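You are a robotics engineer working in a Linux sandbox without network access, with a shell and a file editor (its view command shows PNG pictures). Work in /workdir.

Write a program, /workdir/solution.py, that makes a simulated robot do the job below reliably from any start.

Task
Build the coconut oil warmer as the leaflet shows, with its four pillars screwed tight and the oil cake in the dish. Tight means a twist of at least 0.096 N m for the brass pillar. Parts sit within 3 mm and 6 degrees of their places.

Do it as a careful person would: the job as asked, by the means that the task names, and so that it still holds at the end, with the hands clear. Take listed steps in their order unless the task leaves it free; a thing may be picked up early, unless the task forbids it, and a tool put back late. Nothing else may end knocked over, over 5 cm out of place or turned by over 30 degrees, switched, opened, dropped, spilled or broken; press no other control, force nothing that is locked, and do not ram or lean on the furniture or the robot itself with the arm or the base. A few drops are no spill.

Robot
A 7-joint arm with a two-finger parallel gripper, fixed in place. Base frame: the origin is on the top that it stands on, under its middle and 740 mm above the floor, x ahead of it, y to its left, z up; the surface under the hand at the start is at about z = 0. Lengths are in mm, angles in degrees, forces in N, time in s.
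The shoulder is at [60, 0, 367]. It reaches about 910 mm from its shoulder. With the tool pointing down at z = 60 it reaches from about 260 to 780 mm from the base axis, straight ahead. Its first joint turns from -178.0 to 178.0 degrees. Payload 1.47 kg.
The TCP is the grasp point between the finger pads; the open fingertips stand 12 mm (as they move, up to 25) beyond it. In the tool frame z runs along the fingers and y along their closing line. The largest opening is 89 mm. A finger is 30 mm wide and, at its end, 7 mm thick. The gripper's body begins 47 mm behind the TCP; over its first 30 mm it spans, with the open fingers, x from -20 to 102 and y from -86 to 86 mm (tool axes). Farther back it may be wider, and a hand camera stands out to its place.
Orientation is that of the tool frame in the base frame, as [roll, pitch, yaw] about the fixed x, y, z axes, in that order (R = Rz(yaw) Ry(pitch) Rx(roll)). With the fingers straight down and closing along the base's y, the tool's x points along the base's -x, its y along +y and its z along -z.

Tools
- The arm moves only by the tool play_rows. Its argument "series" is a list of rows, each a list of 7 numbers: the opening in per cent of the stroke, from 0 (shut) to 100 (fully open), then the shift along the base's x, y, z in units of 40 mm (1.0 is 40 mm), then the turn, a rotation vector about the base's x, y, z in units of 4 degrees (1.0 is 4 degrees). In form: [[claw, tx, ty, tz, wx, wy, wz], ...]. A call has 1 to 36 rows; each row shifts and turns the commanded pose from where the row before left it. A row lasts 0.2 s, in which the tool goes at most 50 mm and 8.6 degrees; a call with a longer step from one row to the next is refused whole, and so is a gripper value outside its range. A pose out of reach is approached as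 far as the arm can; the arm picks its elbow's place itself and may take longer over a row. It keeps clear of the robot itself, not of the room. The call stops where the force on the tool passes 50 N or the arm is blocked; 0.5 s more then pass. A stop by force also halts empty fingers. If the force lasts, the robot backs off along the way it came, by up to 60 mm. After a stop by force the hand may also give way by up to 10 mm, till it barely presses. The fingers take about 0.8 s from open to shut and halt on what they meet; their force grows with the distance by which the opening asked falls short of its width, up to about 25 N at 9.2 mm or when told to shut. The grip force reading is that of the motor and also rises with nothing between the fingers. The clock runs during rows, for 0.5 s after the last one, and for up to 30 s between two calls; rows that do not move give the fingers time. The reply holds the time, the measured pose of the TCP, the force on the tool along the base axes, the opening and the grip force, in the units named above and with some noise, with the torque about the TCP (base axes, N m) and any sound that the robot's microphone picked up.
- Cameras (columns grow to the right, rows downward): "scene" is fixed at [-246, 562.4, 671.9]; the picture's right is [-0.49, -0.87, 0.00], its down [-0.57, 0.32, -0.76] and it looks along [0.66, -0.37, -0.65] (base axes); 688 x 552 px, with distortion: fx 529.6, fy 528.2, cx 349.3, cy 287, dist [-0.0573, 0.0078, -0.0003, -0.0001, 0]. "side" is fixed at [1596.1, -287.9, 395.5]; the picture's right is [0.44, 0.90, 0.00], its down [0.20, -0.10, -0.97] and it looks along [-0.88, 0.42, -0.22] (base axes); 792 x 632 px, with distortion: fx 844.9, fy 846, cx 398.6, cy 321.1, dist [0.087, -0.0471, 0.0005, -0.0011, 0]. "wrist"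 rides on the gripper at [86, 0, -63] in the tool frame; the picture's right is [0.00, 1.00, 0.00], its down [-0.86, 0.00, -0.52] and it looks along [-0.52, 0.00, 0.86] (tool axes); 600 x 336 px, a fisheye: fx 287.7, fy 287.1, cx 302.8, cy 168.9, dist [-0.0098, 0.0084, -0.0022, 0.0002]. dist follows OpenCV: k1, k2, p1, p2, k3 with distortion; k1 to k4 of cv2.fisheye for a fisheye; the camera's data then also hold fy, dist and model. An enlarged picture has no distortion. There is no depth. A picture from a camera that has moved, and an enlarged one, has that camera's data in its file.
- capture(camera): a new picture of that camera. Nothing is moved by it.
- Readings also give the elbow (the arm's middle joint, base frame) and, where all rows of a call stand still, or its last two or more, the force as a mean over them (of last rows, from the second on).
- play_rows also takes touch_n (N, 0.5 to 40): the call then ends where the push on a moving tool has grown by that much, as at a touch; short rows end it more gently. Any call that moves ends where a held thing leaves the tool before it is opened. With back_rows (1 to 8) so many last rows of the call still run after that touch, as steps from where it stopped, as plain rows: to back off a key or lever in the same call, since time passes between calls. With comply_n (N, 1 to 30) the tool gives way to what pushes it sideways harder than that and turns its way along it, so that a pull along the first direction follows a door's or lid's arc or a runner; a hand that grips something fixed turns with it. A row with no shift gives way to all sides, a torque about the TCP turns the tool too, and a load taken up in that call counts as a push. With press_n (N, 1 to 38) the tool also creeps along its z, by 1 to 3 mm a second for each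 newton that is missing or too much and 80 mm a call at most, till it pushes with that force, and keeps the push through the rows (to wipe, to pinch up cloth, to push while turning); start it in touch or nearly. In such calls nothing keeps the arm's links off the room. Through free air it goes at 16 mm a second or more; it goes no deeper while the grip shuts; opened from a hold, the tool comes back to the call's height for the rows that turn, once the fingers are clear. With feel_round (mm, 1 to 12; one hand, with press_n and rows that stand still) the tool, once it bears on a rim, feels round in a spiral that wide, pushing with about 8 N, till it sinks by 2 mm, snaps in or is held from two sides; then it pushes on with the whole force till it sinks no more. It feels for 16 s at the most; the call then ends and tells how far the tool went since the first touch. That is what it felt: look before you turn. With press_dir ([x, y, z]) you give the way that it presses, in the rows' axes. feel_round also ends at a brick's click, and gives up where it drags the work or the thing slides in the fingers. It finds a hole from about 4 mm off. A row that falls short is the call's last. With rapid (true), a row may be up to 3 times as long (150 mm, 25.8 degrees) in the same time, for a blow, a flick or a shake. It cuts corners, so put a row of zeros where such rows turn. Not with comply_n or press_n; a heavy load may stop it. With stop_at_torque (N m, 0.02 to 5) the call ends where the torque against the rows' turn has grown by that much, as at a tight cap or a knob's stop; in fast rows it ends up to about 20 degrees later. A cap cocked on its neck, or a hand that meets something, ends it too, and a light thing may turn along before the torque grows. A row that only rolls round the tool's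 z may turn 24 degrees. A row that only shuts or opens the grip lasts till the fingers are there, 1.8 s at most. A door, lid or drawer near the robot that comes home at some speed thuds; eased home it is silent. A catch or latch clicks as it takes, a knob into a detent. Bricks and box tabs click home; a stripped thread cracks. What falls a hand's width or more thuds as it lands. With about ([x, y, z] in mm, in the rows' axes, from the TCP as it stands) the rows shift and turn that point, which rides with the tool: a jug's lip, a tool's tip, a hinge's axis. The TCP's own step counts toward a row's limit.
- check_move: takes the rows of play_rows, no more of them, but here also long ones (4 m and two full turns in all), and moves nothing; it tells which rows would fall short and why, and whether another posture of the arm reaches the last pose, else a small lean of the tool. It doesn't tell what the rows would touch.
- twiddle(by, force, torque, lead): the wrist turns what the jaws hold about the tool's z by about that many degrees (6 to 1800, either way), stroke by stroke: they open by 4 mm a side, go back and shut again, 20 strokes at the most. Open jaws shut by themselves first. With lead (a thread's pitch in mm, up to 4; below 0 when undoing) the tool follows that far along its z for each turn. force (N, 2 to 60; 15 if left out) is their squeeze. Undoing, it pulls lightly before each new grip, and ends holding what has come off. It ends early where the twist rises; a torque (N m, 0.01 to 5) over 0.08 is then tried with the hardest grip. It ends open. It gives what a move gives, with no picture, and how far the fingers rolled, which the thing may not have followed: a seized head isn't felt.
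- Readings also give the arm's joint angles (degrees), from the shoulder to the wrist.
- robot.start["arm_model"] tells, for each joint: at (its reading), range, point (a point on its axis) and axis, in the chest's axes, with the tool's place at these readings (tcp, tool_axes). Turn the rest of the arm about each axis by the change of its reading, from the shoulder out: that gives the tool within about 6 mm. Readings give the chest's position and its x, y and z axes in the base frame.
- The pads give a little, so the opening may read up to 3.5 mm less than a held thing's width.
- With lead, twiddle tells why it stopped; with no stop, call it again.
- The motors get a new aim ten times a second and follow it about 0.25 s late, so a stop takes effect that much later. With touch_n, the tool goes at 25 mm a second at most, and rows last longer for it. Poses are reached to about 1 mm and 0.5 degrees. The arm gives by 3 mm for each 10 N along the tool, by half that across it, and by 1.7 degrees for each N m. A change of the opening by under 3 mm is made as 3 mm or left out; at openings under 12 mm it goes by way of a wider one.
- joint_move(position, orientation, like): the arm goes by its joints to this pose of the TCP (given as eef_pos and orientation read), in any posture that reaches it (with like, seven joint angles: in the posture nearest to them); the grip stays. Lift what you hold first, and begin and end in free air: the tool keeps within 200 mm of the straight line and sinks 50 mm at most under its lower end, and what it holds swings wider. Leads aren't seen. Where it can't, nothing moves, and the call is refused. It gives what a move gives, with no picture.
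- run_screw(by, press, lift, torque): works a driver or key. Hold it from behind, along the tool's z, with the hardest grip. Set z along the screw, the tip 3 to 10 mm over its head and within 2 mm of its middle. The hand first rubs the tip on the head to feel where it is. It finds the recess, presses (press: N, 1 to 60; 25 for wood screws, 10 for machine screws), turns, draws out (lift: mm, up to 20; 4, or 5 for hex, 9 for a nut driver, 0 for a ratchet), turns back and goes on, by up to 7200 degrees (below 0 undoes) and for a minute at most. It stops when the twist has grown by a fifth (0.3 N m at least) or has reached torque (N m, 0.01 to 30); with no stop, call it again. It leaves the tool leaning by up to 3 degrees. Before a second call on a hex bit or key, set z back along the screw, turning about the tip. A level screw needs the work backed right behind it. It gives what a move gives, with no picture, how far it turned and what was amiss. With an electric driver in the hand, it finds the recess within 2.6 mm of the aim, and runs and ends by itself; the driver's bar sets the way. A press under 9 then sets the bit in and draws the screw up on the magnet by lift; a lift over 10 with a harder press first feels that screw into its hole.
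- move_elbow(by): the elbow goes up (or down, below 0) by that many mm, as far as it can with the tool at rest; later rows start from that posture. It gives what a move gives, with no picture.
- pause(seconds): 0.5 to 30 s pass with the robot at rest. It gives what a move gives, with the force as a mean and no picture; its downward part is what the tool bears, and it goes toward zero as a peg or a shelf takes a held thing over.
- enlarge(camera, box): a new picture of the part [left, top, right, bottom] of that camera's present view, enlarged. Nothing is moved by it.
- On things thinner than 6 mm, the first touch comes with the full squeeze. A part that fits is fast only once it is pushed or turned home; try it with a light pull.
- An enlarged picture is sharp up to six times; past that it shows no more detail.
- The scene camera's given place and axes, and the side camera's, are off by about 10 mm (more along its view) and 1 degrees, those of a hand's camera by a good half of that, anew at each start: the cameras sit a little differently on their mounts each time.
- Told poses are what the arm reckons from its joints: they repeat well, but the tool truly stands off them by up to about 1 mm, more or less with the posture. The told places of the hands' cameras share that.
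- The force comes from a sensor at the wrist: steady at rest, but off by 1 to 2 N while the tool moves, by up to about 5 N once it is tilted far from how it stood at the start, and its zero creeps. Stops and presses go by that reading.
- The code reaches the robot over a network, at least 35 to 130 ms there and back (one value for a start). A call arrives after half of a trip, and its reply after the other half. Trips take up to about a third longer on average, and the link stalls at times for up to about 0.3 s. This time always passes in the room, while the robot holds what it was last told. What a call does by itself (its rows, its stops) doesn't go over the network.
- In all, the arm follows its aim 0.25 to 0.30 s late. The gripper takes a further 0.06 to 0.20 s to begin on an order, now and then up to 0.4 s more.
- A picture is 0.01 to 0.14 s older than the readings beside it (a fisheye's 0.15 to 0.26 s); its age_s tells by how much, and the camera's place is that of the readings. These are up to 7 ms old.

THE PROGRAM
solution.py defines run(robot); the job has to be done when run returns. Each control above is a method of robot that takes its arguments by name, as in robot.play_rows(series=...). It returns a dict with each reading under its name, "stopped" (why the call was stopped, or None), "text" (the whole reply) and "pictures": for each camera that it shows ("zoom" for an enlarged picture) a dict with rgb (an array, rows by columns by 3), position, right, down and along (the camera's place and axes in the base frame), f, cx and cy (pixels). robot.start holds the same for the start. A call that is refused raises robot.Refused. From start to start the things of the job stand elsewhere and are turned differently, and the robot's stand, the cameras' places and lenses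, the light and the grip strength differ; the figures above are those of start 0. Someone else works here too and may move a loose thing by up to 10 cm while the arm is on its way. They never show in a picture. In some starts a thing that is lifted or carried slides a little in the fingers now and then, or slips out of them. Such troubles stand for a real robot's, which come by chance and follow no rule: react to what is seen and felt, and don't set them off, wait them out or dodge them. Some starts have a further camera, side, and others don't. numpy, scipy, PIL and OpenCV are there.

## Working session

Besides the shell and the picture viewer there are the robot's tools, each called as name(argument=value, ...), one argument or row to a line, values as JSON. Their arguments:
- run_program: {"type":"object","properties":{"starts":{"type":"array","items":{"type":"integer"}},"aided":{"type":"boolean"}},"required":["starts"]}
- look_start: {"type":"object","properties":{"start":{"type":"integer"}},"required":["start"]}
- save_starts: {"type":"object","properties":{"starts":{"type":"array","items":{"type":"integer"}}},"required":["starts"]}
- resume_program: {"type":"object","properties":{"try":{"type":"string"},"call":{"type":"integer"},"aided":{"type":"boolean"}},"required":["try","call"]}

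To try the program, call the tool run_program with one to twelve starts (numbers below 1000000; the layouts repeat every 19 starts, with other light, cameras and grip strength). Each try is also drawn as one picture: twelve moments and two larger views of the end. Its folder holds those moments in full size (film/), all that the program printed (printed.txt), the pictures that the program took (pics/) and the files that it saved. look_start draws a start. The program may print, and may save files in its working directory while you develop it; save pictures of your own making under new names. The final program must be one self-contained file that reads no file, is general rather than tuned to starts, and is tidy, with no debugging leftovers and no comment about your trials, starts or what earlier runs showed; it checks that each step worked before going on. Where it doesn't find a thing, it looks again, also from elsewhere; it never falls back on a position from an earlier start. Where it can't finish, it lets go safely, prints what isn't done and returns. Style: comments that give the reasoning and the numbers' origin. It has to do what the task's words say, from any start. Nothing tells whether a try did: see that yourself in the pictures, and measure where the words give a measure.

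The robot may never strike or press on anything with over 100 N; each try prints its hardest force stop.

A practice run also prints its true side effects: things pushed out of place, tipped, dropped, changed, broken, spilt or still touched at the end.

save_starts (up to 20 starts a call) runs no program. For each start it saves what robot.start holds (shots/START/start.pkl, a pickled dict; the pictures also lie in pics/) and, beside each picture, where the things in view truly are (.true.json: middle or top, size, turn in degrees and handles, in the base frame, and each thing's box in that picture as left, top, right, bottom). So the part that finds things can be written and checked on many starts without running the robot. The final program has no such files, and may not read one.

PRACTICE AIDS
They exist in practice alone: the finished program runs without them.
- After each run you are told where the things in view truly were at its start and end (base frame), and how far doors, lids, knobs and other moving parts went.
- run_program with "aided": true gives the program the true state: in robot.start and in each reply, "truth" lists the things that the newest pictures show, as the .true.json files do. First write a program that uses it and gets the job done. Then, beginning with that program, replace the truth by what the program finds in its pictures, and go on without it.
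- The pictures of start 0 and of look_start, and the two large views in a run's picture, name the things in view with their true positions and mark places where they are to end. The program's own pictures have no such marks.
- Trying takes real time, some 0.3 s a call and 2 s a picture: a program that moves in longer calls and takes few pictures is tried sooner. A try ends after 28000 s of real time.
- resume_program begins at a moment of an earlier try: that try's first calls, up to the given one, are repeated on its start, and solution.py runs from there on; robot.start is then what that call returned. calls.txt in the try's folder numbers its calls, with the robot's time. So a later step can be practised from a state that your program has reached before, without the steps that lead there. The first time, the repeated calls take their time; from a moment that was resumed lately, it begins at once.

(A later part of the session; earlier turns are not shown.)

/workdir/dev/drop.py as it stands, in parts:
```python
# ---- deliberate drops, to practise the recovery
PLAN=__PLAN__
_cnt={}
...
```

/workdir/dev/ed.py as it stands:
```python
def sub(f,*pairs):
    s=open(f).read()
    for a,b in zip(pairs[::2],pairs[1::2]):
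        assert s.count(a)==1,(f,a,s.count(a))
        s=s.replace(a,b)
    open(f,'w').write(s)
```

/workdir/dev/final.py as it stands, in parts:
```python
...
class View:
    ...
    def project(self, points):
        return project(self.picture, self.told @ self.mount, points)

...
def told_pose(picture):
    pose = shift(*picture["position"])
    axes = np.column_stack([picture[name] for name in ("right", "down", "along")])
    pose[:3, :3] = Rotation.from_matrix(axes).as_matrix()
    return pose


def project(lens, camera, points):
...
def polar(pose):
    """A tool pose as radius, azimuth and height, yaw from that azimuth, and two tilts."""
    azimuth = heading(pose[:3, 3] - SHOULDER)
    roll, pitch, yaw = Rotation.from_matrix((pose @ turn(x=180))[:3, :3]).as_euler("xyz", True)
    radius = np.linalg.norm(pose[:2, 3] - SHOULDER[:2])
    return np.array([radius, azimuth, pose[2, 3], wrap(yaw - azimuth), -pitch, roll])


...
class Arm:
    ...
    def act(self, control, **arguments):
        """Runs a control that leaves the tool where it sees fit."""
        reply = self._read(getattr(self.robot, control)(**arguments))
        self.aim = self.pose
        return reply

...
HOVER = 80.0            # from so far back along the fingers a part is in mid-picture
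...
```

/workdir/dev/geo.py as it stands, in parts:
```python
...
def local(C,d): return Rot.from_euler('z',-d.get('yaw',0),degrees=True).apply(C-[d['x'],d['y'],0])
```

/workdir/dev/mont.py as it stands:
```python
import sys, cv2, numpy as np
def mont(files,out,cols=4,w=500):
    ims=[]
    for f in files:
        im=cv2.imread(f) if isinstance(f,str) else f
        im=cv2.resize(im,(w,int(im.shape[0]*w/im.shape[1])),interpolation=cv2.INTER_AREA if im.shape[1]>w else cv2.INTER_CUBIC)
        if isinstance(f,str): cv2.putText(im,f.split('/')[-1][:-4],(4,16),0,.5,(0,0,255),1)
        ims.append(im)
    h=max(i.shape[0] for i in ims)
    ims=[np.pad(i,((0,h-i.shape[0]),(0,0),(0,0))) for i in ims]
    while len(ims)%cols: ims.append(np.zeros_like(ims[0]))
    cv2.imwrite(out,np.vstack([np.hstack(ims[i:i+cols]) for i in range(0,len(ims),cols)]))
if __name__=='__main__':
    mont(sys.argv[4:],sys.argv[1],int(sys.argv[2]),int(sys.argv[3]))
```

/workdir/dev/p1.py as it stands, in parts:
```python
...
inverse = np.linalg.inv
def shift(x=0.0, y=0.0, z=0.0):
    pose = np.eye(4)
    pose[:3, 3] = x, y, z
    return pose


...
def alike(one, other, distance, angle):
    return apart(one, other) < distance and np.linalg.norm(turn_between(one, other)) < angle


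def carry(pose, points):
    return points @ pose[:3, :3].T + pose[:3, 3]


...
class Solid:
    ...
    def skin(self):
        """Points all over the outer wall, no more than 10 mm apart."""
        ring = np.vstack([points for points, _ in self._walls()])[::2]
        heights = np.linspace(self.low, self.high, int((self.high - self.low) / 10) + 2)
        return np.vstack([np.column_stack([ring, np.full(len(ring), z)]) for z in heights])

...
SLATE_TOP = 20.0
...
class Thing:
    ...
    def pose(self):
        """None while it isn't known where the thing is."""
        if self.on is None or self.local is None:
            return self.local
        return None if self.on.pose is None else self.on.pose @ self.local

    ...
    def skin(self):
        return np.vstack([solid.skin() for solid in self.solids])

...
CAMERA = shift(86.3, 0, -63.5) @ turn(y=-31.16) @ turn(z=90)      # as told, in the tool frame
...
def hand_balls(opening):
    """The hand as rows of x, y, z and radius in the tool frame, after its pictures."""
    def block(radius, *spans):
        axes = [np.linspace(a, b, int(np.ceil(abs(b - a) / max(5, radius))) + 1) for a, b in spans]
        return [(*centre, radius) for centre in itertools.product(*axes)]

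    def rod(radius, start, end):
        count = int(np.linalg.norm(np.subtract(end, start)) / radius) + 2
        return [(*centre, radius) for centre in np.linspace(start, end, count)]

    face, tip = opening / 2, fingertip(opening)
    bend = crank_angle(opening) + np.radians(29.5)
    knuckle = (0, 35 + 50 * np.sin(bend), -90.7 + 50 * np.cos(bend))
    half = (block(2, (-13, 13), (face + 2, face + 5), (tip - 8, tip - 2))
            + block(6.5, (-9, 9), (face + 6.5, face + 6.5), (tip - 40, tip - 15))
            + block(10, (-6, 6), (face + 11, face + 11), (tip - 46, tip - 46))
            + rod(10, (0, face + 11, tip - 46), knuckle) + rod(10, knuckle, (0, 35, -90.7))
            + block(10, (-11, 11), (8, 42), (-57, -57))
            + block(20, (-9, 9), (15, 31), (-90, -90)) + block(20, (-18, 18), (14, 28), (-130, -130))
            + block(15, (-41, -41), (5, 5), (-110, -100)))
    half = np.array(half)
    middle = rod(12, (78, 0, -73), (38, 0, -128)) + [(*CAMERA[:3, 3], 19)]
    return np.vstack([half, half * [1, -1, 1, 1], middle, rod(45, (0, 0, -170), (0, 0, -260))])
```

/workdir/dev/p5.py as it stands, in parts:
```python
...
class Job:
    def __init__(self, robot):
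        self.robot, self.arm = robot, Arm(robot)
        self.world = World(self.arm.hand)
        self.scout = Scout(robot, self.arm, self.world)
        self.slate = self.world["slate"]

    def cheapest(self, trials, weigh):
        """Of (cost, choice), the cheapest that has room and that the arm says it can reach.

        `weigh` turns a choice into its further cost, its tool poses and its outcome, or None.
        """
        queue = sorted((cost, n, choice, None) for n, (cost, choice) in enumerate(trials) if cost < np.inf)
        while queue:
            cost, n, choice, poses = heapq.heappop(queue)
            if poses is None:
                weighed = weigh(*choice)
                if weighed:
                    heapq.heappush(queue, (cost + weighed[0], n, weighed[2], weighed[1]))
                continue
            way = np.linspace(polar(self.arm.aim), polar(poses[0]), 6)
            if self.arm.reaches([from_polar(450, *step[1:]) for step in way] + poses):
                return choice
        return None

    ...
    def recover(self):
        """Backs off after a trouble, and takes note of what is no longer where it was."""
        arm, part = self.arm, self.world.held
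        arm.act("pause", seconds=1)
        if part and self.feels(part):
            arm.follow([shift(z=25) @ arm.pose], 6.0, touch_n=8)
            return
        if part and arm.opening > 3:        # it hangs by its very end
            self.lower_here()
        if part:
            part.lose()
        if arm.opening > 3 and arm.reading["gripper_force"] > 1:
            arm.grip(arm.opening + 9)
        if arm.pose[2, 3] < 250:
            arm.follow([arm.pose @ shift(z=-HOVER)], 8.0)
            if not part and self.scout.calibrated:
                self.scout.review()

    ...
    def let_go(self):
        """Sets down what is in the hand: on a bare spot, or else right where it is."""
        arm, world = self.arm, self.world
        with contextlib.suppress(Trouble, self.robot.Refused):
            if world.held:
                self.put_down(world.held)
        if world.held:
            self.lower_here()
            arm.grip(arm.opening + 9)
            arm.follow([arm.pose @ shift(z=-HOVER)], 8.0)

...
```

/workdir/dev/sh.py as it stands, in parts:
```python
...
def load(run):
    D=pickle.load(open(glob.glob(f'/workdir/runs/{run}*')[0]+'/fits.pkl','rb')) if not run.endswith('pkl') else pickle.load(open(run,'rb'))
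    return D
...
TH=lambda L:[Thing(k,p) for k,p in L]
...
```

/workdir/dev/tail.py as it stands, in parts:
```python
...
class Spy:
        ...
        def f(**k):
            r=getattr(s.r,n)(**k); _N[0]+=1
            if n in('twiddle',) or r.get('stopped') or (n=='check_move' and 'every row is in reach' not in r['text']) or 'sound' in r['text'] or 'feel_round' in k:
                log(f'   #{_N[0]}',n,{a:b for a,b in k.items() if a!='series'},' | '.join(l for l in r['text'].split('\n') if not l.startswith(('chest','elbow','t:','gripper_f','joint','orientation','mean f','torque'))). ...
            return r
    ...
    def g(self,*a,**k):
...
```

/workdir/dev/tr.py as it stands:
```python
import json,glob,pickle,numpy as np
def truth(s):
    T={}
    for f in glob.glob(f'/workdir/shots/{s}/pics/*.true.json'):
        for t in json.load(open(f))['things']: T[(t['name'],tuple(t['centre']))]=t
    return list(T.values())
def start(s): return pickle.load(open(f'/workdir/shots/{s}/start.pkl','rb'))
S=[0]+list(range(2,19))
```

```bash
cd /workdir/runs; grep -A60 DROP 021_start27/log.txt | grep -v " fit " | cut -c1-330 | head -40
```

```text
  90.3 DROP pillar way [ 395.14 -382.8   145.39]
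  96.2 #71 try_travel TROUBLE the held thing left the tool
  97.8 #72 recover [510. -49. 278.   9.   9.   0.] w0.0 g22.0 e-8 (2s)
 101.1 #90 spot_fallen pillar FOUND [ 464.63 -393.8    29.  ] lean 90 (38s)
 101.1 #91 choose_grasp pillar [562. -44.  50. 158.  15.  -0.] open 34 theta 75 (2s)
 123.9 #101 pick TROUBLE the arm fell short of a pose
 135.1 #111 recover [540. -45. 400.   0.  31.  -0.] w89.0 g0.1 e13 (29s)
 135.1 #112 choose_grasp pillar [561. -44.  50. 158.  15.  -0.] open 34 theta 75 (1s)
 145.2    #119 play_rows {'touch_n': 6} eef_pos: [464.3, -393.3, 54.7] | wrist_force: [-0.2, 0.8, 0.0] | width: 34.6 | stopped in row 16: TOUCH
 149.4 #119 pick TROUBLE the fingers met something on their way down
 160.8 #129 recover [544. -45. 400.   0.  31.   0.] w89.0 g0.0 e11 (28s)
 160.8 #130 choose_grasp pillar [562. -44.  50. 158.  15.  -0.] open 34 theta 75 (1s)
 170.7    #137 play_rows {'touch_n': 6} eef_pos: [464.1, -395.2, 54.6] | wrist_force: [-0.6, 0.8, -0.2] | width: 33.6 | stopped in row 17: TOUCH
 175.0 #137 pick TROUBLE the fingers met something on their way down
 186.4 #147 recover [545. -45. 401.   0.  31.   0.] w89.0 g0.2 e9 (25s)
 186.4 #148 choose_grasp pillar [562. -44.  50. 158.  15.  -0.] open 34 theta 75 (1s)
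 196.7    #155 play_rows {'touch_n': 6} eef_pos: [463.3, -394.6, 54.5] | wrist_force: [-0.6, 0.0, 1.5] | width: 33.9 | stopped in row 17: TOUCH
 201.0 #155 pick TROUBLE the fingers met something on their way down
 212.6 #165 recover [545. -45. 400.   0.  31.  -0.] w89.0 g0.0 e8 (28s)
 212.6 #166 choose_grasp pillar [562. -44.  50. 158.  15.  -0.] open 34 theta 75 (1s)
 229.4 #176 pick TROUBLE the arm fell short of a pose
 240.6 #186 recover [540. -45. 400.  -0.  31.   0.] w89.0 g0.1 e10 (27s)
```

View /workdir/runs/021_start27/film.png

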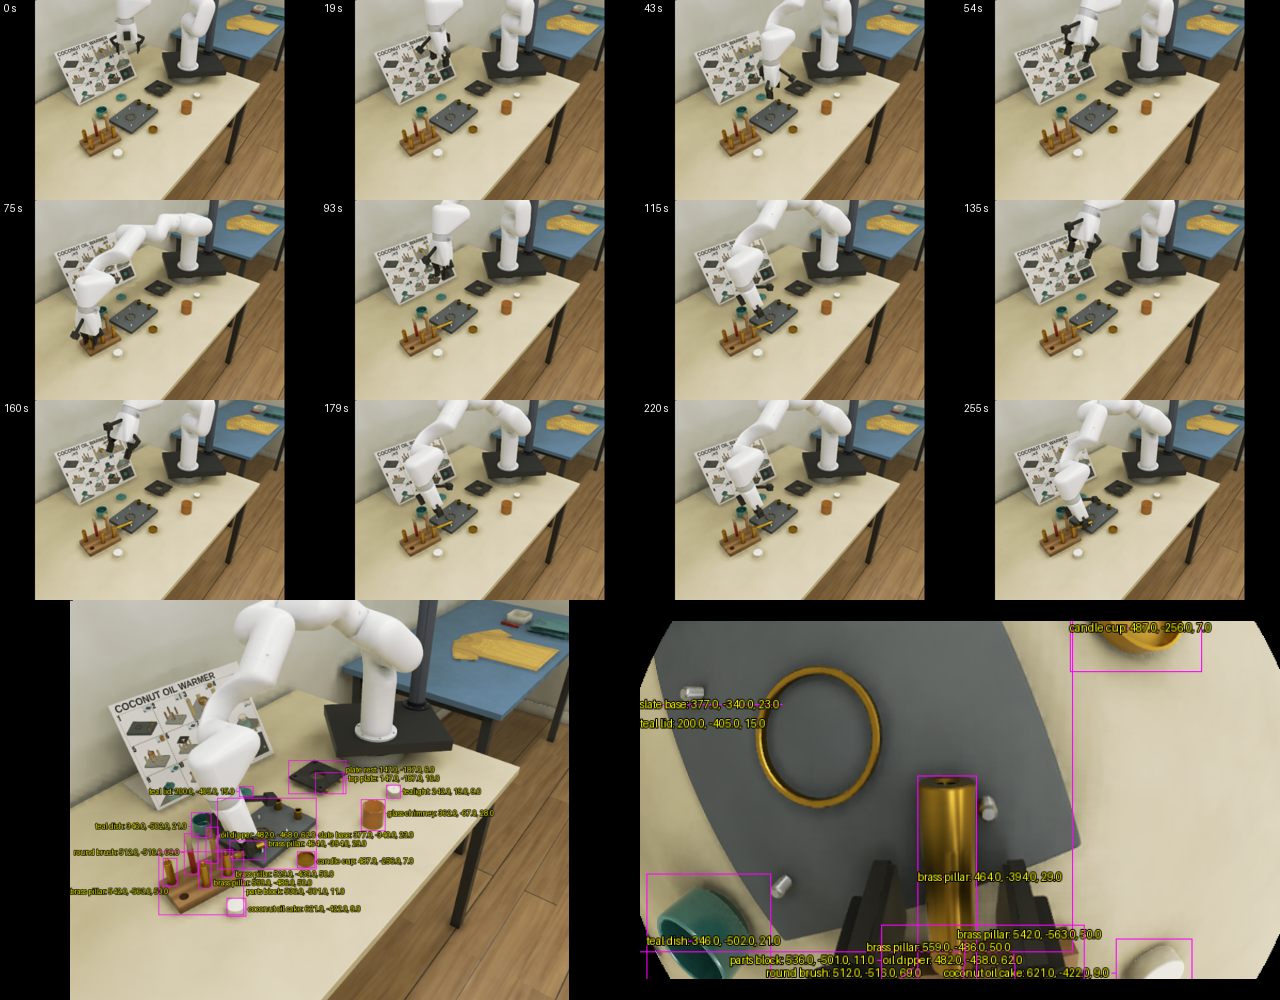

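```bash
cd /workdir/dev; cat > t20.py <<'E'
from sh import *
D=load('021_start27'); d=[d for d in D if d['fits'] and d['fits'][0]['kind']=='pillar'][-1]; H=d['hand']; f=d['fits'][0]
H=H@shift(z=HOVER); H[:3,3]=[464.3,-393.6,54.6]; print(polar(H))
b=hand_balls(34)
for t in TH(f['others']):
    if t.kind in('dipper','brush','pillar'):
        sk=carry(inverse(H),carry(t.pose,t.skin())); g=(np.linalg.norm(sk[:,None]-b[:,:3],axis=2)-b[:,3]); i,j=np.unravel_index(g.argmin(),g.shape); print(t.kind,t.pose[:3,3],'gap',g.min(),'pt',sk[i],'ball',b[j],'top',carry(inverse(H),carry(t.pose,np.array([0,0,t.height]))))
E
python3 t20.py; grep -A14 DROP ../runs/021_start27/log.txt | grep " fit " | tail -4 | cut -c1-200; ls ../runs/021_start27/film ../runs/021_start27/pics | tail -30 | tr '\n' ' '; sed -n '95,103p' ../runs/021_start27/calls.txt | cut -c1-200
```

```text
[564.25 -44.23  54.6  158.58  15.12   0.1 ]
pillar [ 559.56 -485.57    5.  ] gap 68.43718010326943 pt [-106.58   45.57  -68.13] ball [ -41.    5. -100.   15.] top [-108.52   48.75  -70.22]
pillar [ 529.75 -438.16    5.  ] gap 30.722696456603693 pt [-51.53  40.63 -53.25] ball [-11.  42. -57.  10.] top [-54.96  41.17 -55.73]
pillar [ 541.95 -562.78    5.  ] gap 110.67310838134934 pt [-163.75    1.74  -73.25] ball [ -41.    5. -100.   15.] top [-169.42    0.85  -86.59]
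brush [ 512.15 -515.37    5.  ] gap 44.856925480106455 pt [-100.82   -5.88  -98.08] ball [ -41.   -5. -100.   15.] top [-105.69   -6.8  -109.76]
dipper [ 482.34 -467.96    5.  ] gap 6.738521669420592 pt [-51.33 -10.22 -81.6 ] ball [ -41.   -5. -100.   15.] top [-55.52 -14.36 -82.72]
 116.2    #96 fit pillar 0.83 d [-4.74 10.5   0.  ] rot [-0.    0.   -0.08] at [ 478.2 -423.9   29. ] lean 90
 135.1    #107 fit slate 0.83 d [0.51 0.28 0.  ] rot [ 0.    0.   -0.02] at [ 377.5 -339.3    0. ] 
 135.1    #108 fit rack 0.79 d [-0.13 -0.8   0.  ] rot [ 0.    0.   -0.11] at [ 535.9 -500.6    0. ] 
 135.1    #109 fit cup 0.97 d [0.29 0.48 0.  ] rot [0. 0. 0.] at [ 488.3 -254.9    0. ] 
179_zoom.json 179_zoom.png 188_zoom.json 188_zoom.png 189_zoom.json 189_zoom.png 190_zoom.json 190_zoom.png 191_zoom.json 191_zoom.png 192_zoom.json 192_zoom.png 198_zoom.json 198_zoom.png 199_zoom.json 199_zoom.png 211_zoom.json 211_zoom.png 212_zoom.json 212_zoom.png 213_zoom.json 213_zoom.png 214_zoom.json 214_zoom.png 215_zoom.json 215_zoom.png 221_zoom.json 221_zoom.png 222_zoom.json 222_zoom.png 95 116.3 s enlarge
96 116.5 s enlarge
97 117.5 s play_rows
98 121.3 s play_rows
99 122.2 s play_rows
100 123.0 s play_rows
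101 123.9 s play_rows
102 125.5 s pause
103 128.4 s play_rows
```

```bash
cd /workdir/dev; cat > t21.py <<'E'
exec(open('final.py').read())
from tr import *
from mont import mont
C=[]
for s in S:
    st=start(s); H=shift(*st['eef_pos']); H[:3,:3]=Rotation.from_euler('xyz',st['orientation'],degrees=True).as_matrix()
    for n in('scene','side'):
        p=st['pictures'].get(n)
        if p is None: continue
        cam=told_pose(p); c=carry(H,np.array([0,0,-90.])); v=c-cam[:3,3]; d=np.linalg.norm(v); v/=d
        u=project(p,cam,c); h,w=p['rgb'].shape[:2]
        if 60<u[0]<w-60 and 70<u[1]<h-60: C.append((abs(v@H[:3,1]),s,n,p,cam,H,d,st['width']))
C.sort(key=lambda c:-c[0]); ims=[]
for a,s,n,p,cam,H,d,wd in C[:6]:
    def pr(P):
        L=carry(inverse(cam),P); K=np.array([[p['f'],0,p['cx']],[0,p.get('fy',p['f']),p['cy']],[0,0,1]]); return cv2.projectPoints(L.reshape(-1,3),np.zeros(3),np.zeros(3),K,np.array(p['dist'],float))[0][:,0]
    sc=p['f']/d; k=2.2/sc; im=cv2.resize(np.ascontiguousarray(p['rgb'][...,::-1]),None,fx=k,fy=k,interpolation=cv2.INTER_CUBIC); m=np.zeros(im.shape[:2],np.uint8)
    b=hand_balls(wd)
    for u,r in zip(pr(carry(H,b[:,:3])),b[:,3]): cv2.circle(m,tuple((u*k).astype(int).tolist()),int(r*sc*k),1,-1)
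    cv2.drawContours(im,cv2.findContours(m,cv2.RETR_LIST,cv2.CHAIN_APPROX_NONE)[0],-1,(255,0,255),1)
    for u in pr(carry(H,np.array([[-55.5,-14.4,-82.7]]))): cv2.circle(im,tuple((u*k).astype(int).tolist()),4,(0,0,255),-1)
    ims.append(cv2.getRectSubPix(im,(520,560),tuple((pr(carry(H,np.array([0,0,-90.])))[0]*k).tolist()))); print(s,n,round(a,2))
mont(ims,'/workdir/v/a.png',3,520)
E
python3 t21.py
```

```text
7 scene 0.96
4 side 0.87
18 side 0.72
8 scene 0.68
6 side 0.67
6 scene 0.65
```

View /workdir/v/a.png

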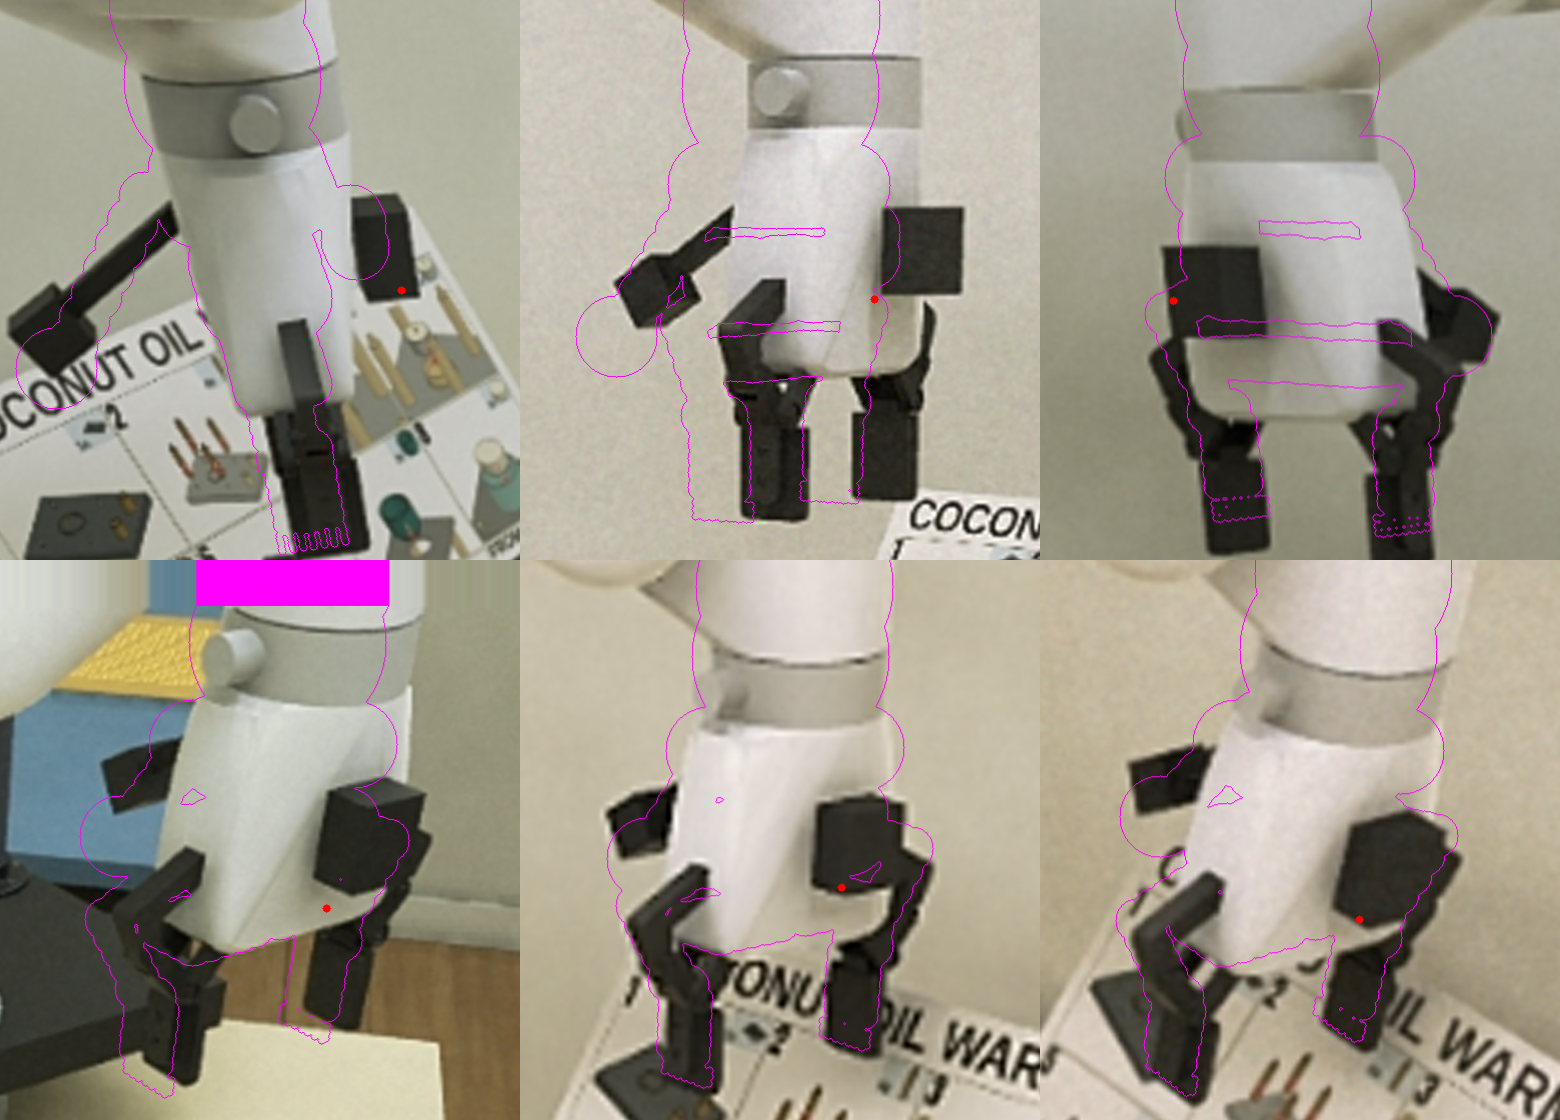

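```bash
cd /workdir/dev; cat > e.py <<'E'
from ed import sub
sub('p1.py','+ block(15, (-41, -41), (5, 5), (-110, -100)))','+ block(8, (-51, -43), (5, 13), (-120, -89)))',
'+ [(*CAMERA[:3, 3], 19)]','+ [(*CAMERA[:3, 3], 19), (93, 0, -74, 20)]')
sub('p5.py','''        self.slate = self.world["slate"]

    def cheapest''','''        self.slate = self.world["slate"]
        self.balks = []         # tool poses at which something went wrong

    def cheapest''','''        `weigh` turns a choice into its further cost, its tool poses and its outcome, or None.
''','''        `weigh` turns a choice into its further cost, its tool poses and its outcome, or None.
        What went wrong once may do so again, so another turn of the tool is then preferred.
''','''                    heapq.heappush(queue, (cost + weighed[0], n, weighed[2], weighed[1]))
''','''                    further, poses, outcome = weighed
                    further += 60 * sum(any(alike(pose, balk, 10, 25) for pose in poses) for balk in self.balks)
                    heapq.heappush(queue, (cost + further, n, outcome, poses))
''','''        arm.act("pause", seconds=1)
''','''        arm.act("pause", seconds=1)
        self.balks.append(arm.pose)
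''','''        with contextlib.suppress(Trouble, self.robot.Refused):
            if world.held:
''','''        with contextlib.suppress(Trouble, self.robot.Refused):
            self.recover()
            if world.held:
''')
E
python3 e.py; sh mk.sh; export OMP_NUM_THREADS=1 OPENBLAS_NUM_THREADS=1; (python3 t5.py 0 2 3 4 5 6 7 8 9 > mc0.txt) &  python3 t5.py 10 11 12 13 14 15 16 17 18; wait; cat mc0.txt
sed 's/__PLAN__/[[["pillar","way",1]]]/' drop.py > x.py; cat >> x.py <<'E'
_steps=Job.steps
Job.steps=lambda s:_steps(s)[:1]
Job.screw_down=lambda s,p,seat:setattr(seat,'local',shift(*seat.local[:2,3],SLATE_TOP))or setattr(seat,'play',9)
E
sh mk.sh x.py
```

```text
10: pil(t15,y-20) pil pil pil(t10,y4) cup teaf2 chi pla dis cakf19 lid dip bru 92 9s
11: pil(t15,y-17) pil pil pil(t10,y-3) cup teaf2 chi pla dis cakf19 lid dip bru 91 9s
12: pil(t20,y-12) pil(t5,y47) pil pil(t20,y2) cup teaf2 chi pla dis(t30,y4) cakf19 lid dip bru(t5,y1) 86 9s
13: pil(t5,y-2) pil pil pil cup teaf2 chi pla dis cak(t15,y1)f20 lid dip bru 91 9s
14: pil(t5,y9) pil pil pil cup teaf2 chi pla dis cakf19 lid dip bru 89 8s
15: pil(t15,y8) pil(t5,y47) pil pil(t15,y2) cup teaf2 chi pla dis(t10,y1) cakf19 lid dip bru 88 8s
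16: pil(t5,y17) pil pil pil(t5,y2) cup teaf2 chi pla dis(t5,y4) cakf19 lid(t20,y10) dip bru 91 9s
17: pil pil pil pil cup teaf2 chi pla(t10,y52) dis cak(t20,y-2)f20 lid dip bru 85 8s
18: pil(t10,y21) pil pil pil(t10,y-5) cup teaf2 chi pla dis(t40,y5) cakf19 lid dip bru 89 9s
0: pil pil pil pil cup teaf2 chi(t40,y-0) pla dis(t5,y1) cakf19 lid(t20,y0) dip bru 90 9s
2: pil(t5,y-1) pil pil pil cup teaf2 chi pla(t15,y-6) dis(t30,y2) cakf19 lid dip bru 88 8s
3: pil pil pil pil cup teaf2 chi pla dis cak(t25,y-3)f20 lid(t20,y1) dip bru 93 9s
4: pil(t10,y161) pil(t5,y23) pil pil cup teaf2 chi(t10,y0) pla dis cakf19 lid dip bru 94 9s
5: pil pil pil pil cup tea(t30,y1)f4 chi pla(t25,y5) dis(t20,y2) cakf19 lid dip bru 90 9s
6: pil pil pil pil cup tea(t15,y4)f4 chi(t35,y-0) pla dis(t25,y-2) cak(t10,y-0)f20 lid(t20,y-2) dip bru 89 9s
7: pil(t10,y-8) pil pil pil(t5,y-33) cup teaf2 chi(t10,y-1) pla dis(t20,y-6) cakf19 lid dip bru 89 9s
8: pil(t10,y17) pil pil pil(t10,y1) cup tea(t10,y4)f4 chi pla dis cakf19 lid dip bru 90 9s
9: pil pil pil pil cup teaf2 chi pla(t5,y22) dis cakf19 lid dip bru 87 8s
```

run_program(
  starts=[3,12,23,27,5,9,13,18],
)

```text
start 3: the program ran to its end; ended at 154 s after 122 calls; force stops 0; side effects: none; picture: runs/023_start3/film.png
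truly, at the start (base frame, mm): slate base middle [422.0, 105.0, 23.0], turned -173.0 degrees; candle cup middle [443.0, 367.0, 7.0], turned 109.0 degrees; tealight middle [221.0, 248.0, 9.0], turned -178.0 degrees; glass chimney middle [296.0, 322.0, 28.0], turned 160.0 degrees; top plate middle [210.0, 136.0, 16.0], turned -172.0 degrees; teal dish middle [688.0, 119.0, 21.0], turned 81.0 degrees; coconut oil cake middle [831.0, 177.0, 9.0], turned -130.0 degrees; teal lid middle [192.0, -4.0, 15.0], turned -151.0 degrees; round brush middle [595.0, 265.0, 69.0], turned -161.0 degrees; oil dipper middle [542.0, 247.0, 63.0], turned -161.0 degrees; brass pillar middle [630.0, 337.0, 50.0], turned -161.0 degrees; brass pillar middle [577.0, 318.0, 50.0], turned -161.0 degrees; brass pillar middle [524.0, 300.0, 50.0], turned -161.0 degrees; brass pillar middle [648.0, 284.0, 50.0], turned -161.0 degrees; plate rest middle [210.0, 136.0, 6.0], turned -172.0 degrees; leaflet middle [492.0, -167.0, 133.0], turned 168.0 degrees
truly, at the end (base frame, mm): slate base middle [422.0, 105.0, 23.0], turned -173.0 degrees; candle cup middle [443.0, 367.0, 7.0], turned 109.0 degrees; tealight middle [221.0, 248.0, 9.0], turned -178.0 degrees; glass chimney middle [296.0, 322.0, 28.0], turned 160.0 degrees; top plate middle [210.0, 136.0, 16.0], turned -172.0 degrees; teal dish middle [688.0, 119.0, 21.0], turned 81.0 degrees; coconut oil cake middle [831.0, 177.0, 9.0], turned -130.0 degrees; teal lid middle [192.0, -4.0, 15.0], turned -151.0 degrees; round brush middle [595.0, 265.0, 69.0], turned -161.0 degrees; oil dipper middle [542.0, 247.0, 63.0], turned -161.0 degrees; brass pillar middle [409.0, 57.0, 69.0], turned 114.0 degrees; brass pillar middle [577.0, 318.0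, 50.0], turned -161.0 degrees; brass pillar middle [524.0, 300.0, 50.0], turned -161.0 degrees; brass pillar middle [648.0, 284.0, 50.0], turned -161.0 degrees; leaflet middle [492.0, -167.0, 133.0], turned 168.0 degrees
DROP pillar way
93 try_travel the held thing left the tool
sim 153.8 real 219

start 12: the program ran to its end; ended at 248 s after 242 calls; force stops 0; side effects: none; picture: runs/023_start12/film.png
truly, at the start (base frame, mm): slate base middle [542.0, 63.0, 23.0], turned 87.0 degrees; candle cup middle [445.0, 383.0, 7.0], turned 173.0 degrees; tealight middle [149.0, 256.0, 9.0], turned 74.0 degrees; glass chimney middle [285.0, 323.0, 28.0], turned 156.0 degrees; top plate middle [305.0, 66.0, 16.0], turned 159.0 degrees; teal dish middle [868.0, 36.0, 21.0], turned 147.0 degrees; coconut oil cake middle [630.0, 360.0, 9.0], turned 145.0 degrees; teal lid middle [384.0, 233.0, 15.0], turned 171.0 degrees; round brush middle [752.0, 199.0, 69.0], turned -173.0 degrees; oil dipper middle [696.0, 192.0, 63.0], turned -173.0 degrees; brass pillar middle [800.0, 261.0, 50.0], turned -173.0 degrees; brass pillar middle [745.0, 254.0, 50.0], turned -173.0 degrees; brass pillar middle [689.0, 247.0, 50.0], turned -173.0 degrees; brass pillar middle [807.0, 205.0, 50.0], turned -173.0 degrees
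truly, at the end (base frame, mm): slate base middle [542.0, 64.0, 23.0], turned 87.0 degrees; candle cup middle [445.0, 383.0, 7.0], turned 173.0 degrees; tealight middle [149.0, 256.0, 9.0], turned 74.0 degrees; glass chimney middle [285.0, 323.0, 28.0], turned 156.0 degrees; top plate middle [305.0, 66.0, 16.0], turned 159.0 degrees; teal dish middle [868.0, 36.0, 21.0], turned 147.0 degrees; coconut oil cake middle [630.0, 360.0, 9.0], turned 145.0 degrees; teal lid middle [384.0, 233.0, 15.0], turned 171.0 degrees; round brush middle [752.0, 199.0, 69.0], turned -173.0 degrees; oil dipper middle [696.0, 192.0, 63.0], turned -173.0 degrees; brass pillar middle [497.0, 84.0, 69.0], turned -72.0 degrees; brass pillar middle [745.0, 254.0, 50.0], turned -173.0 degrees; brass pillar middle [689.0, 247.0, 50.0], turned -173.0 degrees; brass pillar middle [807.0, 205.0, 50.0], turned -173.0 degrees; leaflet middle [532.0, -183.0, 133.0], turned 176.0 degrees
DROP pillar way
86 try_travel the held thing left the tool
sim 247.5 real 385

start 23: the program ran to its end; ended at 172 s after 136 calls; force stops 0; side effects: none; picture: runs/023_start23/film.png
truly, at the start (base frame, mm): slate base middle [432.0, 81.0, 23.0], turned -80.0 degrees; candle cup middle [405.0, 306.0, 7.0], turned -114.0 degrees; tealight middle [659.0, 28.0, 9.0], turned 88.0 degrees; glass chimney middle [750.0, 264.0, 28.0], turned -159.0 degrees; top plate middle [568.0, 313.0, 16.0], turned 13.0 degrees; teal dish middle [214.0, 327.0, 21.0], turned -124.0 degrees; coconut oil cake middle [87.0, 342.0, 9.0], turned -113.0 degrees; teal lid middle [646.0, 184.0, 15.0], turned -94.0 degrees; round brush middle [242.0, 203.0, 69.0], turned -7.0 degrees; oil dipper middle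 [297.0, 196.0, 63.0], turned -7.0 degrees; brass pillar middle [179.0, 154.0, 50.0], turned -7.0 degrees; brass pillar middle [235.0, 147.0, 50.0], turned -7.0 degrees; brass pillar middle [290.0, 140.0, 50.0], turned -7.0 degrees; brass pillar middle [186.0, 209.0, 50.0], turned -7.0 degrees; parts block middle [238.0, 175.0, 11.0], turned -7.0 degrees; plate rest middle [568.0, 313.0, 6.0], turned 13.0 degrees
truly, at the end (base frame, mm): slate base middle [432.0, 81.0, 23.0], turned -80.0 degrees; candle cup middle [405.0, 306.0, 7.0], turned -114.0 degrees; tealight middle [659.0, 28.0, 9.0], turned 88.0 degrees; glass chimney middle [750.0, 264.0, 28.0], turned -159.0 degrees; top plate middle [568.0, 313.0, 16.0], turned 13.0 degrees; teal dish middle [214.0, 327.0, 21.0], turned -124.0 degrees; coconut oil cake middle [87.0, 342.0, 9.0], turned -113.0 degrees; teal lid middle [646.0, 184.0, 15.0], turned -94.0 degrees; round brush middle [242.0, 203.0, 69.0], turned -7.0 degrees; oil dipper middle [297.0, 196.0, 63.0], turned -7.0 degrees; brass pillar middle [480.0, 71.0, 69.0], turned 9.0 degrees; brass pillar middle [235.0, 147.0, 50.0], turned -7.0 degrees; brass pillar middle [290.0, 140.0, 50.0], turned -7.0 degrees; brass pillar middle [186.0, 209.0, 50.0], turned -7.0 degrees
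DROP pillar way
106 try_travel the held thing left the tool
sim 171.2 real 247

start 27: the program ran to its end; ended at 215 s after 184 calls; force stops 0; side effects: none; picture: runs/023_start27/film.png
truly, at the start (base frame, mm): slate base middle [377.0, -340.0, 23.0], turned 137.0 degrees; candle cup middle [487.0, -256.0, 7.0], turned -126.0 degrees; tealight middle [242.0, 19.0, 9.0], turned 70.0 degrees; glass chimney middle [362.0, -67.0, 28.0], turned -145.0 degrees; top plate middle [147.0, -187.0, 16.0], turned 135.0 degrees; teal dish middle [346.0, -502.0, 21.0], turned 166.0 degrees; coconut oil cake middle [621.0, -422.0, 9.0], turned 133.0 degrees; teal lid middle [200.0, -405.0, 15.0], turned -16.0 degrees; round brush middle [512.0, -516.0, 69.0], turned 122.0 degrees; oil dipper middle [482.0, -469.0, 63.0], turned 122.0 degrees; brass pillar middle [589.0, -533.0, 50.0], turned 122.0 degrees; brass pillar middle [559.0, -486.0, 50.0], turned 122.0 degrees; brass pillar middle [529.0, -439.0, 50.0], turned 122.0 degrees; brass pillar middle [542.0, -563.0, 50.0], turned 122.0 degrees; leaflet middle [42.0, -528.0, 133.0], turned 129.0 degrees; plate rest middle [147.0, -187.0, 6.0], turned 135.0 degrees
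truly, at the end (base frame, mm): slate base middle [376.0, -340.0, 23.0], turned 136.0 degrees; candle cup middle [487.0, -256.0, 7.0], turned -126.0 degrees; tealight middle [242.0, 19.0, 9.0], turned 70.0 degrees; glass chimney middle [362.0, -67.0, 28.0], turned -145.0 degrees; top plate middle [147.0, -187.0, 16.0], turned 135.0 degrees; teal dish middle [276.0, -534.0, 21.0], turned 161.0 degrees; coconut oil cake middle [621.0, -422.0, 9.0], turned 133.0 degrees; teal lid middle [200.0, -405.0, 15.0], turned -16.0 degrees; round brush middle [512.0, -525.0, 69.0], turned 125.0 degrees; oil dipper middle [482.0, -469.0, 63.0], turned 122.0 degrees; brass pillar middle [331.0, -361.0, 69.0], turned 92.0 degrees; brass pillar middle [559.0, -486.0, 50.0], turned 122.0 degrees; brass pillar middle [529.0, -439.0, 50.0], turned 122.0 degrees; brass pillar middle [542.0, -563.0, 50.0], turned 122.0 degrees; parts block middle [536.0, -501.0, 11.0], turned 122.0 degrees
DROP pillar way
90 try_travel the held thing left the tool
sim 214.4 real 319

start 5: the program ran to its end; ended at 153 s after 132 calls; force stops 0; side effects: none; picture: runs/023_start5/film.png
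truly, at the start (base frame, mm): slate base middle [515.0, 311.0, 23.0], turned -92.0 degrees; candle cup middle [543.0, 102.0, 7.0], turned 104.0 degrees; tealight middle [870.0, 24.0, 9.0], turned -137.0 degrees; glass chimney middle [661.0, 303.0, 28.0], turned -162.0 degrees; top plate middle [807.0, 292.0, 16.0], turned 24.0 degrees; teal dish middle [204.0, -13.0, 21.0], turned -13.0 degrees; coconut oil cake middle [303.0, 359.0, 9.0], turned -167.0 degrees; teal lid middle [697.0, 51.0, 15.0], turned -69.0 degrees; round brush middle [292.0, 233.0, 69.0], turned -4.0 degrees; oil dipper middle [348.0, 229.0, 63.0], turned -4.0 degrees; brass pillar middle [232.0, 181.0, 50.0], turned -4.0 degrees; brass pillar middle [288.0, 177.0, 50.0], turned -4.0 degrees; brass pillar middle [344.0, 173.0, 50.0], turned -4.0 degrees; brass pillar middle [236.0, 237.0, 50.0], turned -4.0 degrees; parts block middle [290.0, 205.0, 11.0], turned -4.0 degrees; leaflet middle [446.0, 594.0, 133.0], turned 1.0 degrees
truly, at the end (base frame, mm): slate base middle [515.0, 311.0, 23.0], turned -92.0 degrees; candle cup middle [543.0, 102.0, 7.0], turned 104.0 degrees; tealight middle [870.0, 24.0, 9.0], turned -137.0 degrees; glass chimney middle [661.0, 303.0, 28.0], turned -162.0 degrees; top plate middle [807.0, 292.0, 16.0], turned 24.0 degrees; teal dish middle [204.0, -13.0, 21.0], turned -13.0 degrees; coconut oil cake middle [303.0, 359.0, 9.0], turned -167.0 degrees; teal lid middle [697.0, 51.0, 15.0], turned -69.0 degrees; round brush middle [292.0, 233.0, 69.0], turned -4.0 degrees; oil dipper middle [348.0, 229.0, 63.0], turned -4.0 degrees; brass pillar middle [560.0, 291.0, 69.0], turned -26.0 degrees; brass pillar middle [288.0, 177.0, 50.0], turned -4.0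 degrees; brass pillar middle [344.0, 173.0, 50.0], turned -4.0 degrees; brass pillar middle [236.0, 237.0, 50.0], turned -4.0 degrees
DROP pillar way
92 try_travel the held thing left the tool
sim 152.6 real 228

start 9: the program ran to its end; ended at 147 s after 129 calls; force stops 0; side effects: none; picture: runs/023_start9/film.png
truly, at the start (base frame, mm): slate base middle [426.0, 304.0, 23.0], turned 84.0 degrees; candle cup middle [339.0, 134.0, 7.0], turned -50.0 degrees; tealight middle [28.0, 331.0, 9.0], turned 3.0 degrees; glass chimney middle [262.0, 330.0, 28.0], turned 94.0 degrees; top plate middle [211.0, 149.0, 16.0], turned 147.0 degrees; teal dish middle [752.0, 170.0, 21.0], turned -152.0 degrees; coconut oil cake middle [616.0, 338.0, 9.0], turned -24.0 degrees; teal lid middle [342.0, 29.0, 15.0], turned 83.0 degrees; round brush middle [486.0, 44.0, 69.0], turned -180.0 degrees; oil dipper middle [430.0, 43.0, 63.0], turned -180.0 degrees; brass pillar middle [542.0, 100.0, 50.0], turned -180.0 degrees; brass pillar middle [486.0, 100.0, 50.0], turned -180.0 degrees; brass pillar middle [430.0, 99.0, 50.0], turned -180.0 degrees; brass pillar middle [542.0, 44.0, 50.0], turned -180.0 degrees; leaflet middle [365.0, -124.0, 133.0], turned -180.0 degrees; parts block middle [486.0, 72.0, 11.0], turned -180.0 degrees
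truly, at the end (base frame, mm): slate base middle [426.0, 304.0, 23.0], turned 84.0 degrees; candle cup middle [339.0, 134.0, 7.0], turned -50.0 degrees; tealight middle [28.0, 331.0, 9.0], turned 3.0 degrees; glass chimney middle [262.0, 330.0, 28.0], turned 94.0 degrees; top plate middle [211.0, 149.0, 16.0], turned 147.0 degrees; teal dish middle [752.0, 170.0, 21.0], turned -152.0 degrees; coconut oil cake middle [616.0, 338.0, 9.0], turned -24.0 degrees; teal lid middle [342.0, 29.0, 15.0], turned 83.0 degrees; round brush middle [486.0, 44.0, 69.0], turned -180.0 degrees; oil dipper middle [430.0, 43.0, 63.0], turned -180.0 degrees; brass pillar middle [382.0, 326.0, 69.0], turned -128.0 degrees; brass pillar middle [486.0, 100.0, 50.0], turned -180.0 degrees; brass pillar middle [430.0, 99.0, 50.0], turned -180.0 degrees; brass pillar middle [542.0, 44.0, 50.0], turned -180.0 degrees
DROP pillar way
89 try_travel the held thing left the tool
sim 146.9 real 224

start 13: the program ran to its end; ended at 243 s after 239 calls; force stops 0; side effects: pressed on back wall south with the arm or base; picture: runs/023_start13/film.png
truly, at the start (base frame, mm): slate base middle [376.0, 354.0, 23.0], turned 96.0 degrees; candle cup middle [157.0, 316.0, 7.0], turned -70.0 degrees; tealight middle [175.0, 392.0, 9.0], turned 58.0 degrees; glass chimney middle [276.0, 543.0, 28.0], turned 1.0 degrees; top plate middle [189.0, 196.0, 16.0], turned 170.0 degrees; teal dish middle [573.0, 199.0, 21.0], turned -127.0 degrees; coconut oil cake middle [784.0, 235.0, 9.0], turned -111.0 degrees; teal lid middle [-4.0, 330.0, 15.0], turned -153.0 degrees; round brush middle [652.0, 291.0, 69.0], turned 176.0 degrees; oil dipper middle [596.0, 294.0, 63.0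], turned 176.0 degrees; brass pillar middle [712.0, 343.0, 50.0], turned 176.0 degrees; brass pillar middle [656.0, 347.0, 50.0], turned 176.0 degrees; brass pillar middle [600.0, 350.0, 50.0], turned 176.0 degrees; brass pillar middle [708.0, 287.0, 50.0], turned 176.0 degrees; parts block middle [654.0, 319.0, 11.0], turned 176.0 degrees; leaflet middle [383.0, -42.0, 133.0], turned 174.0 degrees
truly, at the end (base frame, mm): slate base middle [377.0, 354.0, 23.0], turned 96.0 degrees; candle cup middle [157.0, 316.0, 7.0], turned -70.0 degrees; tealight middle [175.0, 392.0, 9.0], turned 58.0 degrees; glass chimney middle [276.0, 543.0, 28.0], turned 1.0 degrees; top plate middle [189.0, 196.0, 16.0], turned 170.0 degrees; teal dish middle [573.0, 199.0, 21.0], turned -127.0 degrees; coconut oil cake middle [784.0, 235.0, 9.0], turned -111.0 degrees; teal lid middle [-4.0, 330.0, 15.0], turned -153.0 degrees; round brush middle [652.0, 291.0, 69.0], turned 176.0 degrees; oil dipper middle [596.0, 294.0, 63.0], turned 176.0 degrees; brass pillar middle [329.0, 367.0, 69.0], turned -31.0 degrees; brass pillar middle [656.0, 347.0, 50.0], turned 176.0 degrees; brass pillar middle [600.0, 350.0, 50.0], turned 176.0 degrees; brass pillar middle [708.0, 287.0, 50.0], turned 176.0 degrees
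DROP pillar way
87 try_travel the held thing left the tool
164 try_travel  16: the arm was blocked (forearm on som
190 advance pillar there is no clear way for the arm
196 advance pillar there is no clear way for the arm
sim 242.2 real 358

start 18: the program ran to its end; ended at 408 s after 225 calls; force stops 0; side effects: none; picture: runs/023_start18/film.png
truly, at the start (base frame, mm): slate base middle [465.0, 282.0, 23.0], turned 179.0 degrees; candle cup middle [457.0, 151.0, 7.0], turned 157.0 degrees; tealight middle [276.0, 372.0, 9.0], turned 139.0 degrees; glass chimney middle [442.0, 486.0, 28.0], turned -155.0 degrees; top plate middle [215.0, 239.0, 16.0], turned 179.0 degrees; teal dish middle [722.0, 501.0, 21.0], turned -78.0 degrees; coconut oil cake middle [679.0, 5.0, 9.0], turned -31.0 degrees; teal lid middle [330.0, 478.0, 15.0], turned 140.0 degrees; round brush middle [699.0, 258.0, 69.0], turned -163.0 degrees; oil dipper middle [646.0, 241.0, 63.0], turned -163.0 degrees; brass pillar middle [736.0, 327.0, 50.0], turned -163.0 degrees; brass pillar middle [683.0, 311.0, 50.0], turned -163.0 degrees; brass pillar middle [629.0, 295.0, 50.0], turned -163.0 degrees; brass pillar middle [753.0, 274.0, 50.0], turned -163.0 degrees; leaflet middle [405.0, -25.0, 133.0], turned 178.0 degrees
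truly, at the end (base frame, mm): slate base middle [465.0, 282.0, 23.0], turned 179.0 degrees; candle cup middle [457.0, 151.0, 7.0], turned 157.0 degrees; tealight middle [276.0, 372.0, 9.0], turned 139.0 degrees; glass chimney middle [442.0, 486.0, 28.0], turned -155.0 degrees; top plate middle [215.0, 239.0, 16.0], turned 179.0 degrees; teal dish middle [722.0, 501.0, 21.0], turned -78.0 degrees; coconut oil cake middle [679.0, 5.0, 9.0], turned -31.0 degrees; teal lid middle [330.0, 478.0, 15.0], turned 140.0 degrees; round brush middle [699.0, 258.0, 69.0], turned -163.0 degrees; oil dipper middle [646.0, 241.0, 63.0], turned -163.0 degrees; brass pillar middle [590.0, 235.0, 9.0], turned 179.0 degrees; brass pillar middle [683.0, 311.0, 50.0], turned -163.0 degrees; brass pillar middle [629.0, 295.0, 50.0], turned -163.0 degrees; brass pillar middle [753.0, 274.0, 50.0], turned -163.0 degrees; parts block middle [691.0, 284.0, 11.0], turned -163.0 degrees; leaflet middle [405.0, -25.0, 133.0], turned 178.0 degrees
DROP pillar way
90 try_travel the held thing left the tool
251 pick pillar the hand has no way to the pillar
283 pick pillar the hand has no way to the pillar
308 pick pillar the hand has no way to the pillar
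334 pick pillar the hand has no way to the pillar
359 pick pillar the hand has no way to the pillar
386 pick pillar the hand has no way to the pillar
Stopped, because the hand has no way to the pillar. Not done: pillar
sim 408.4 real 658
```

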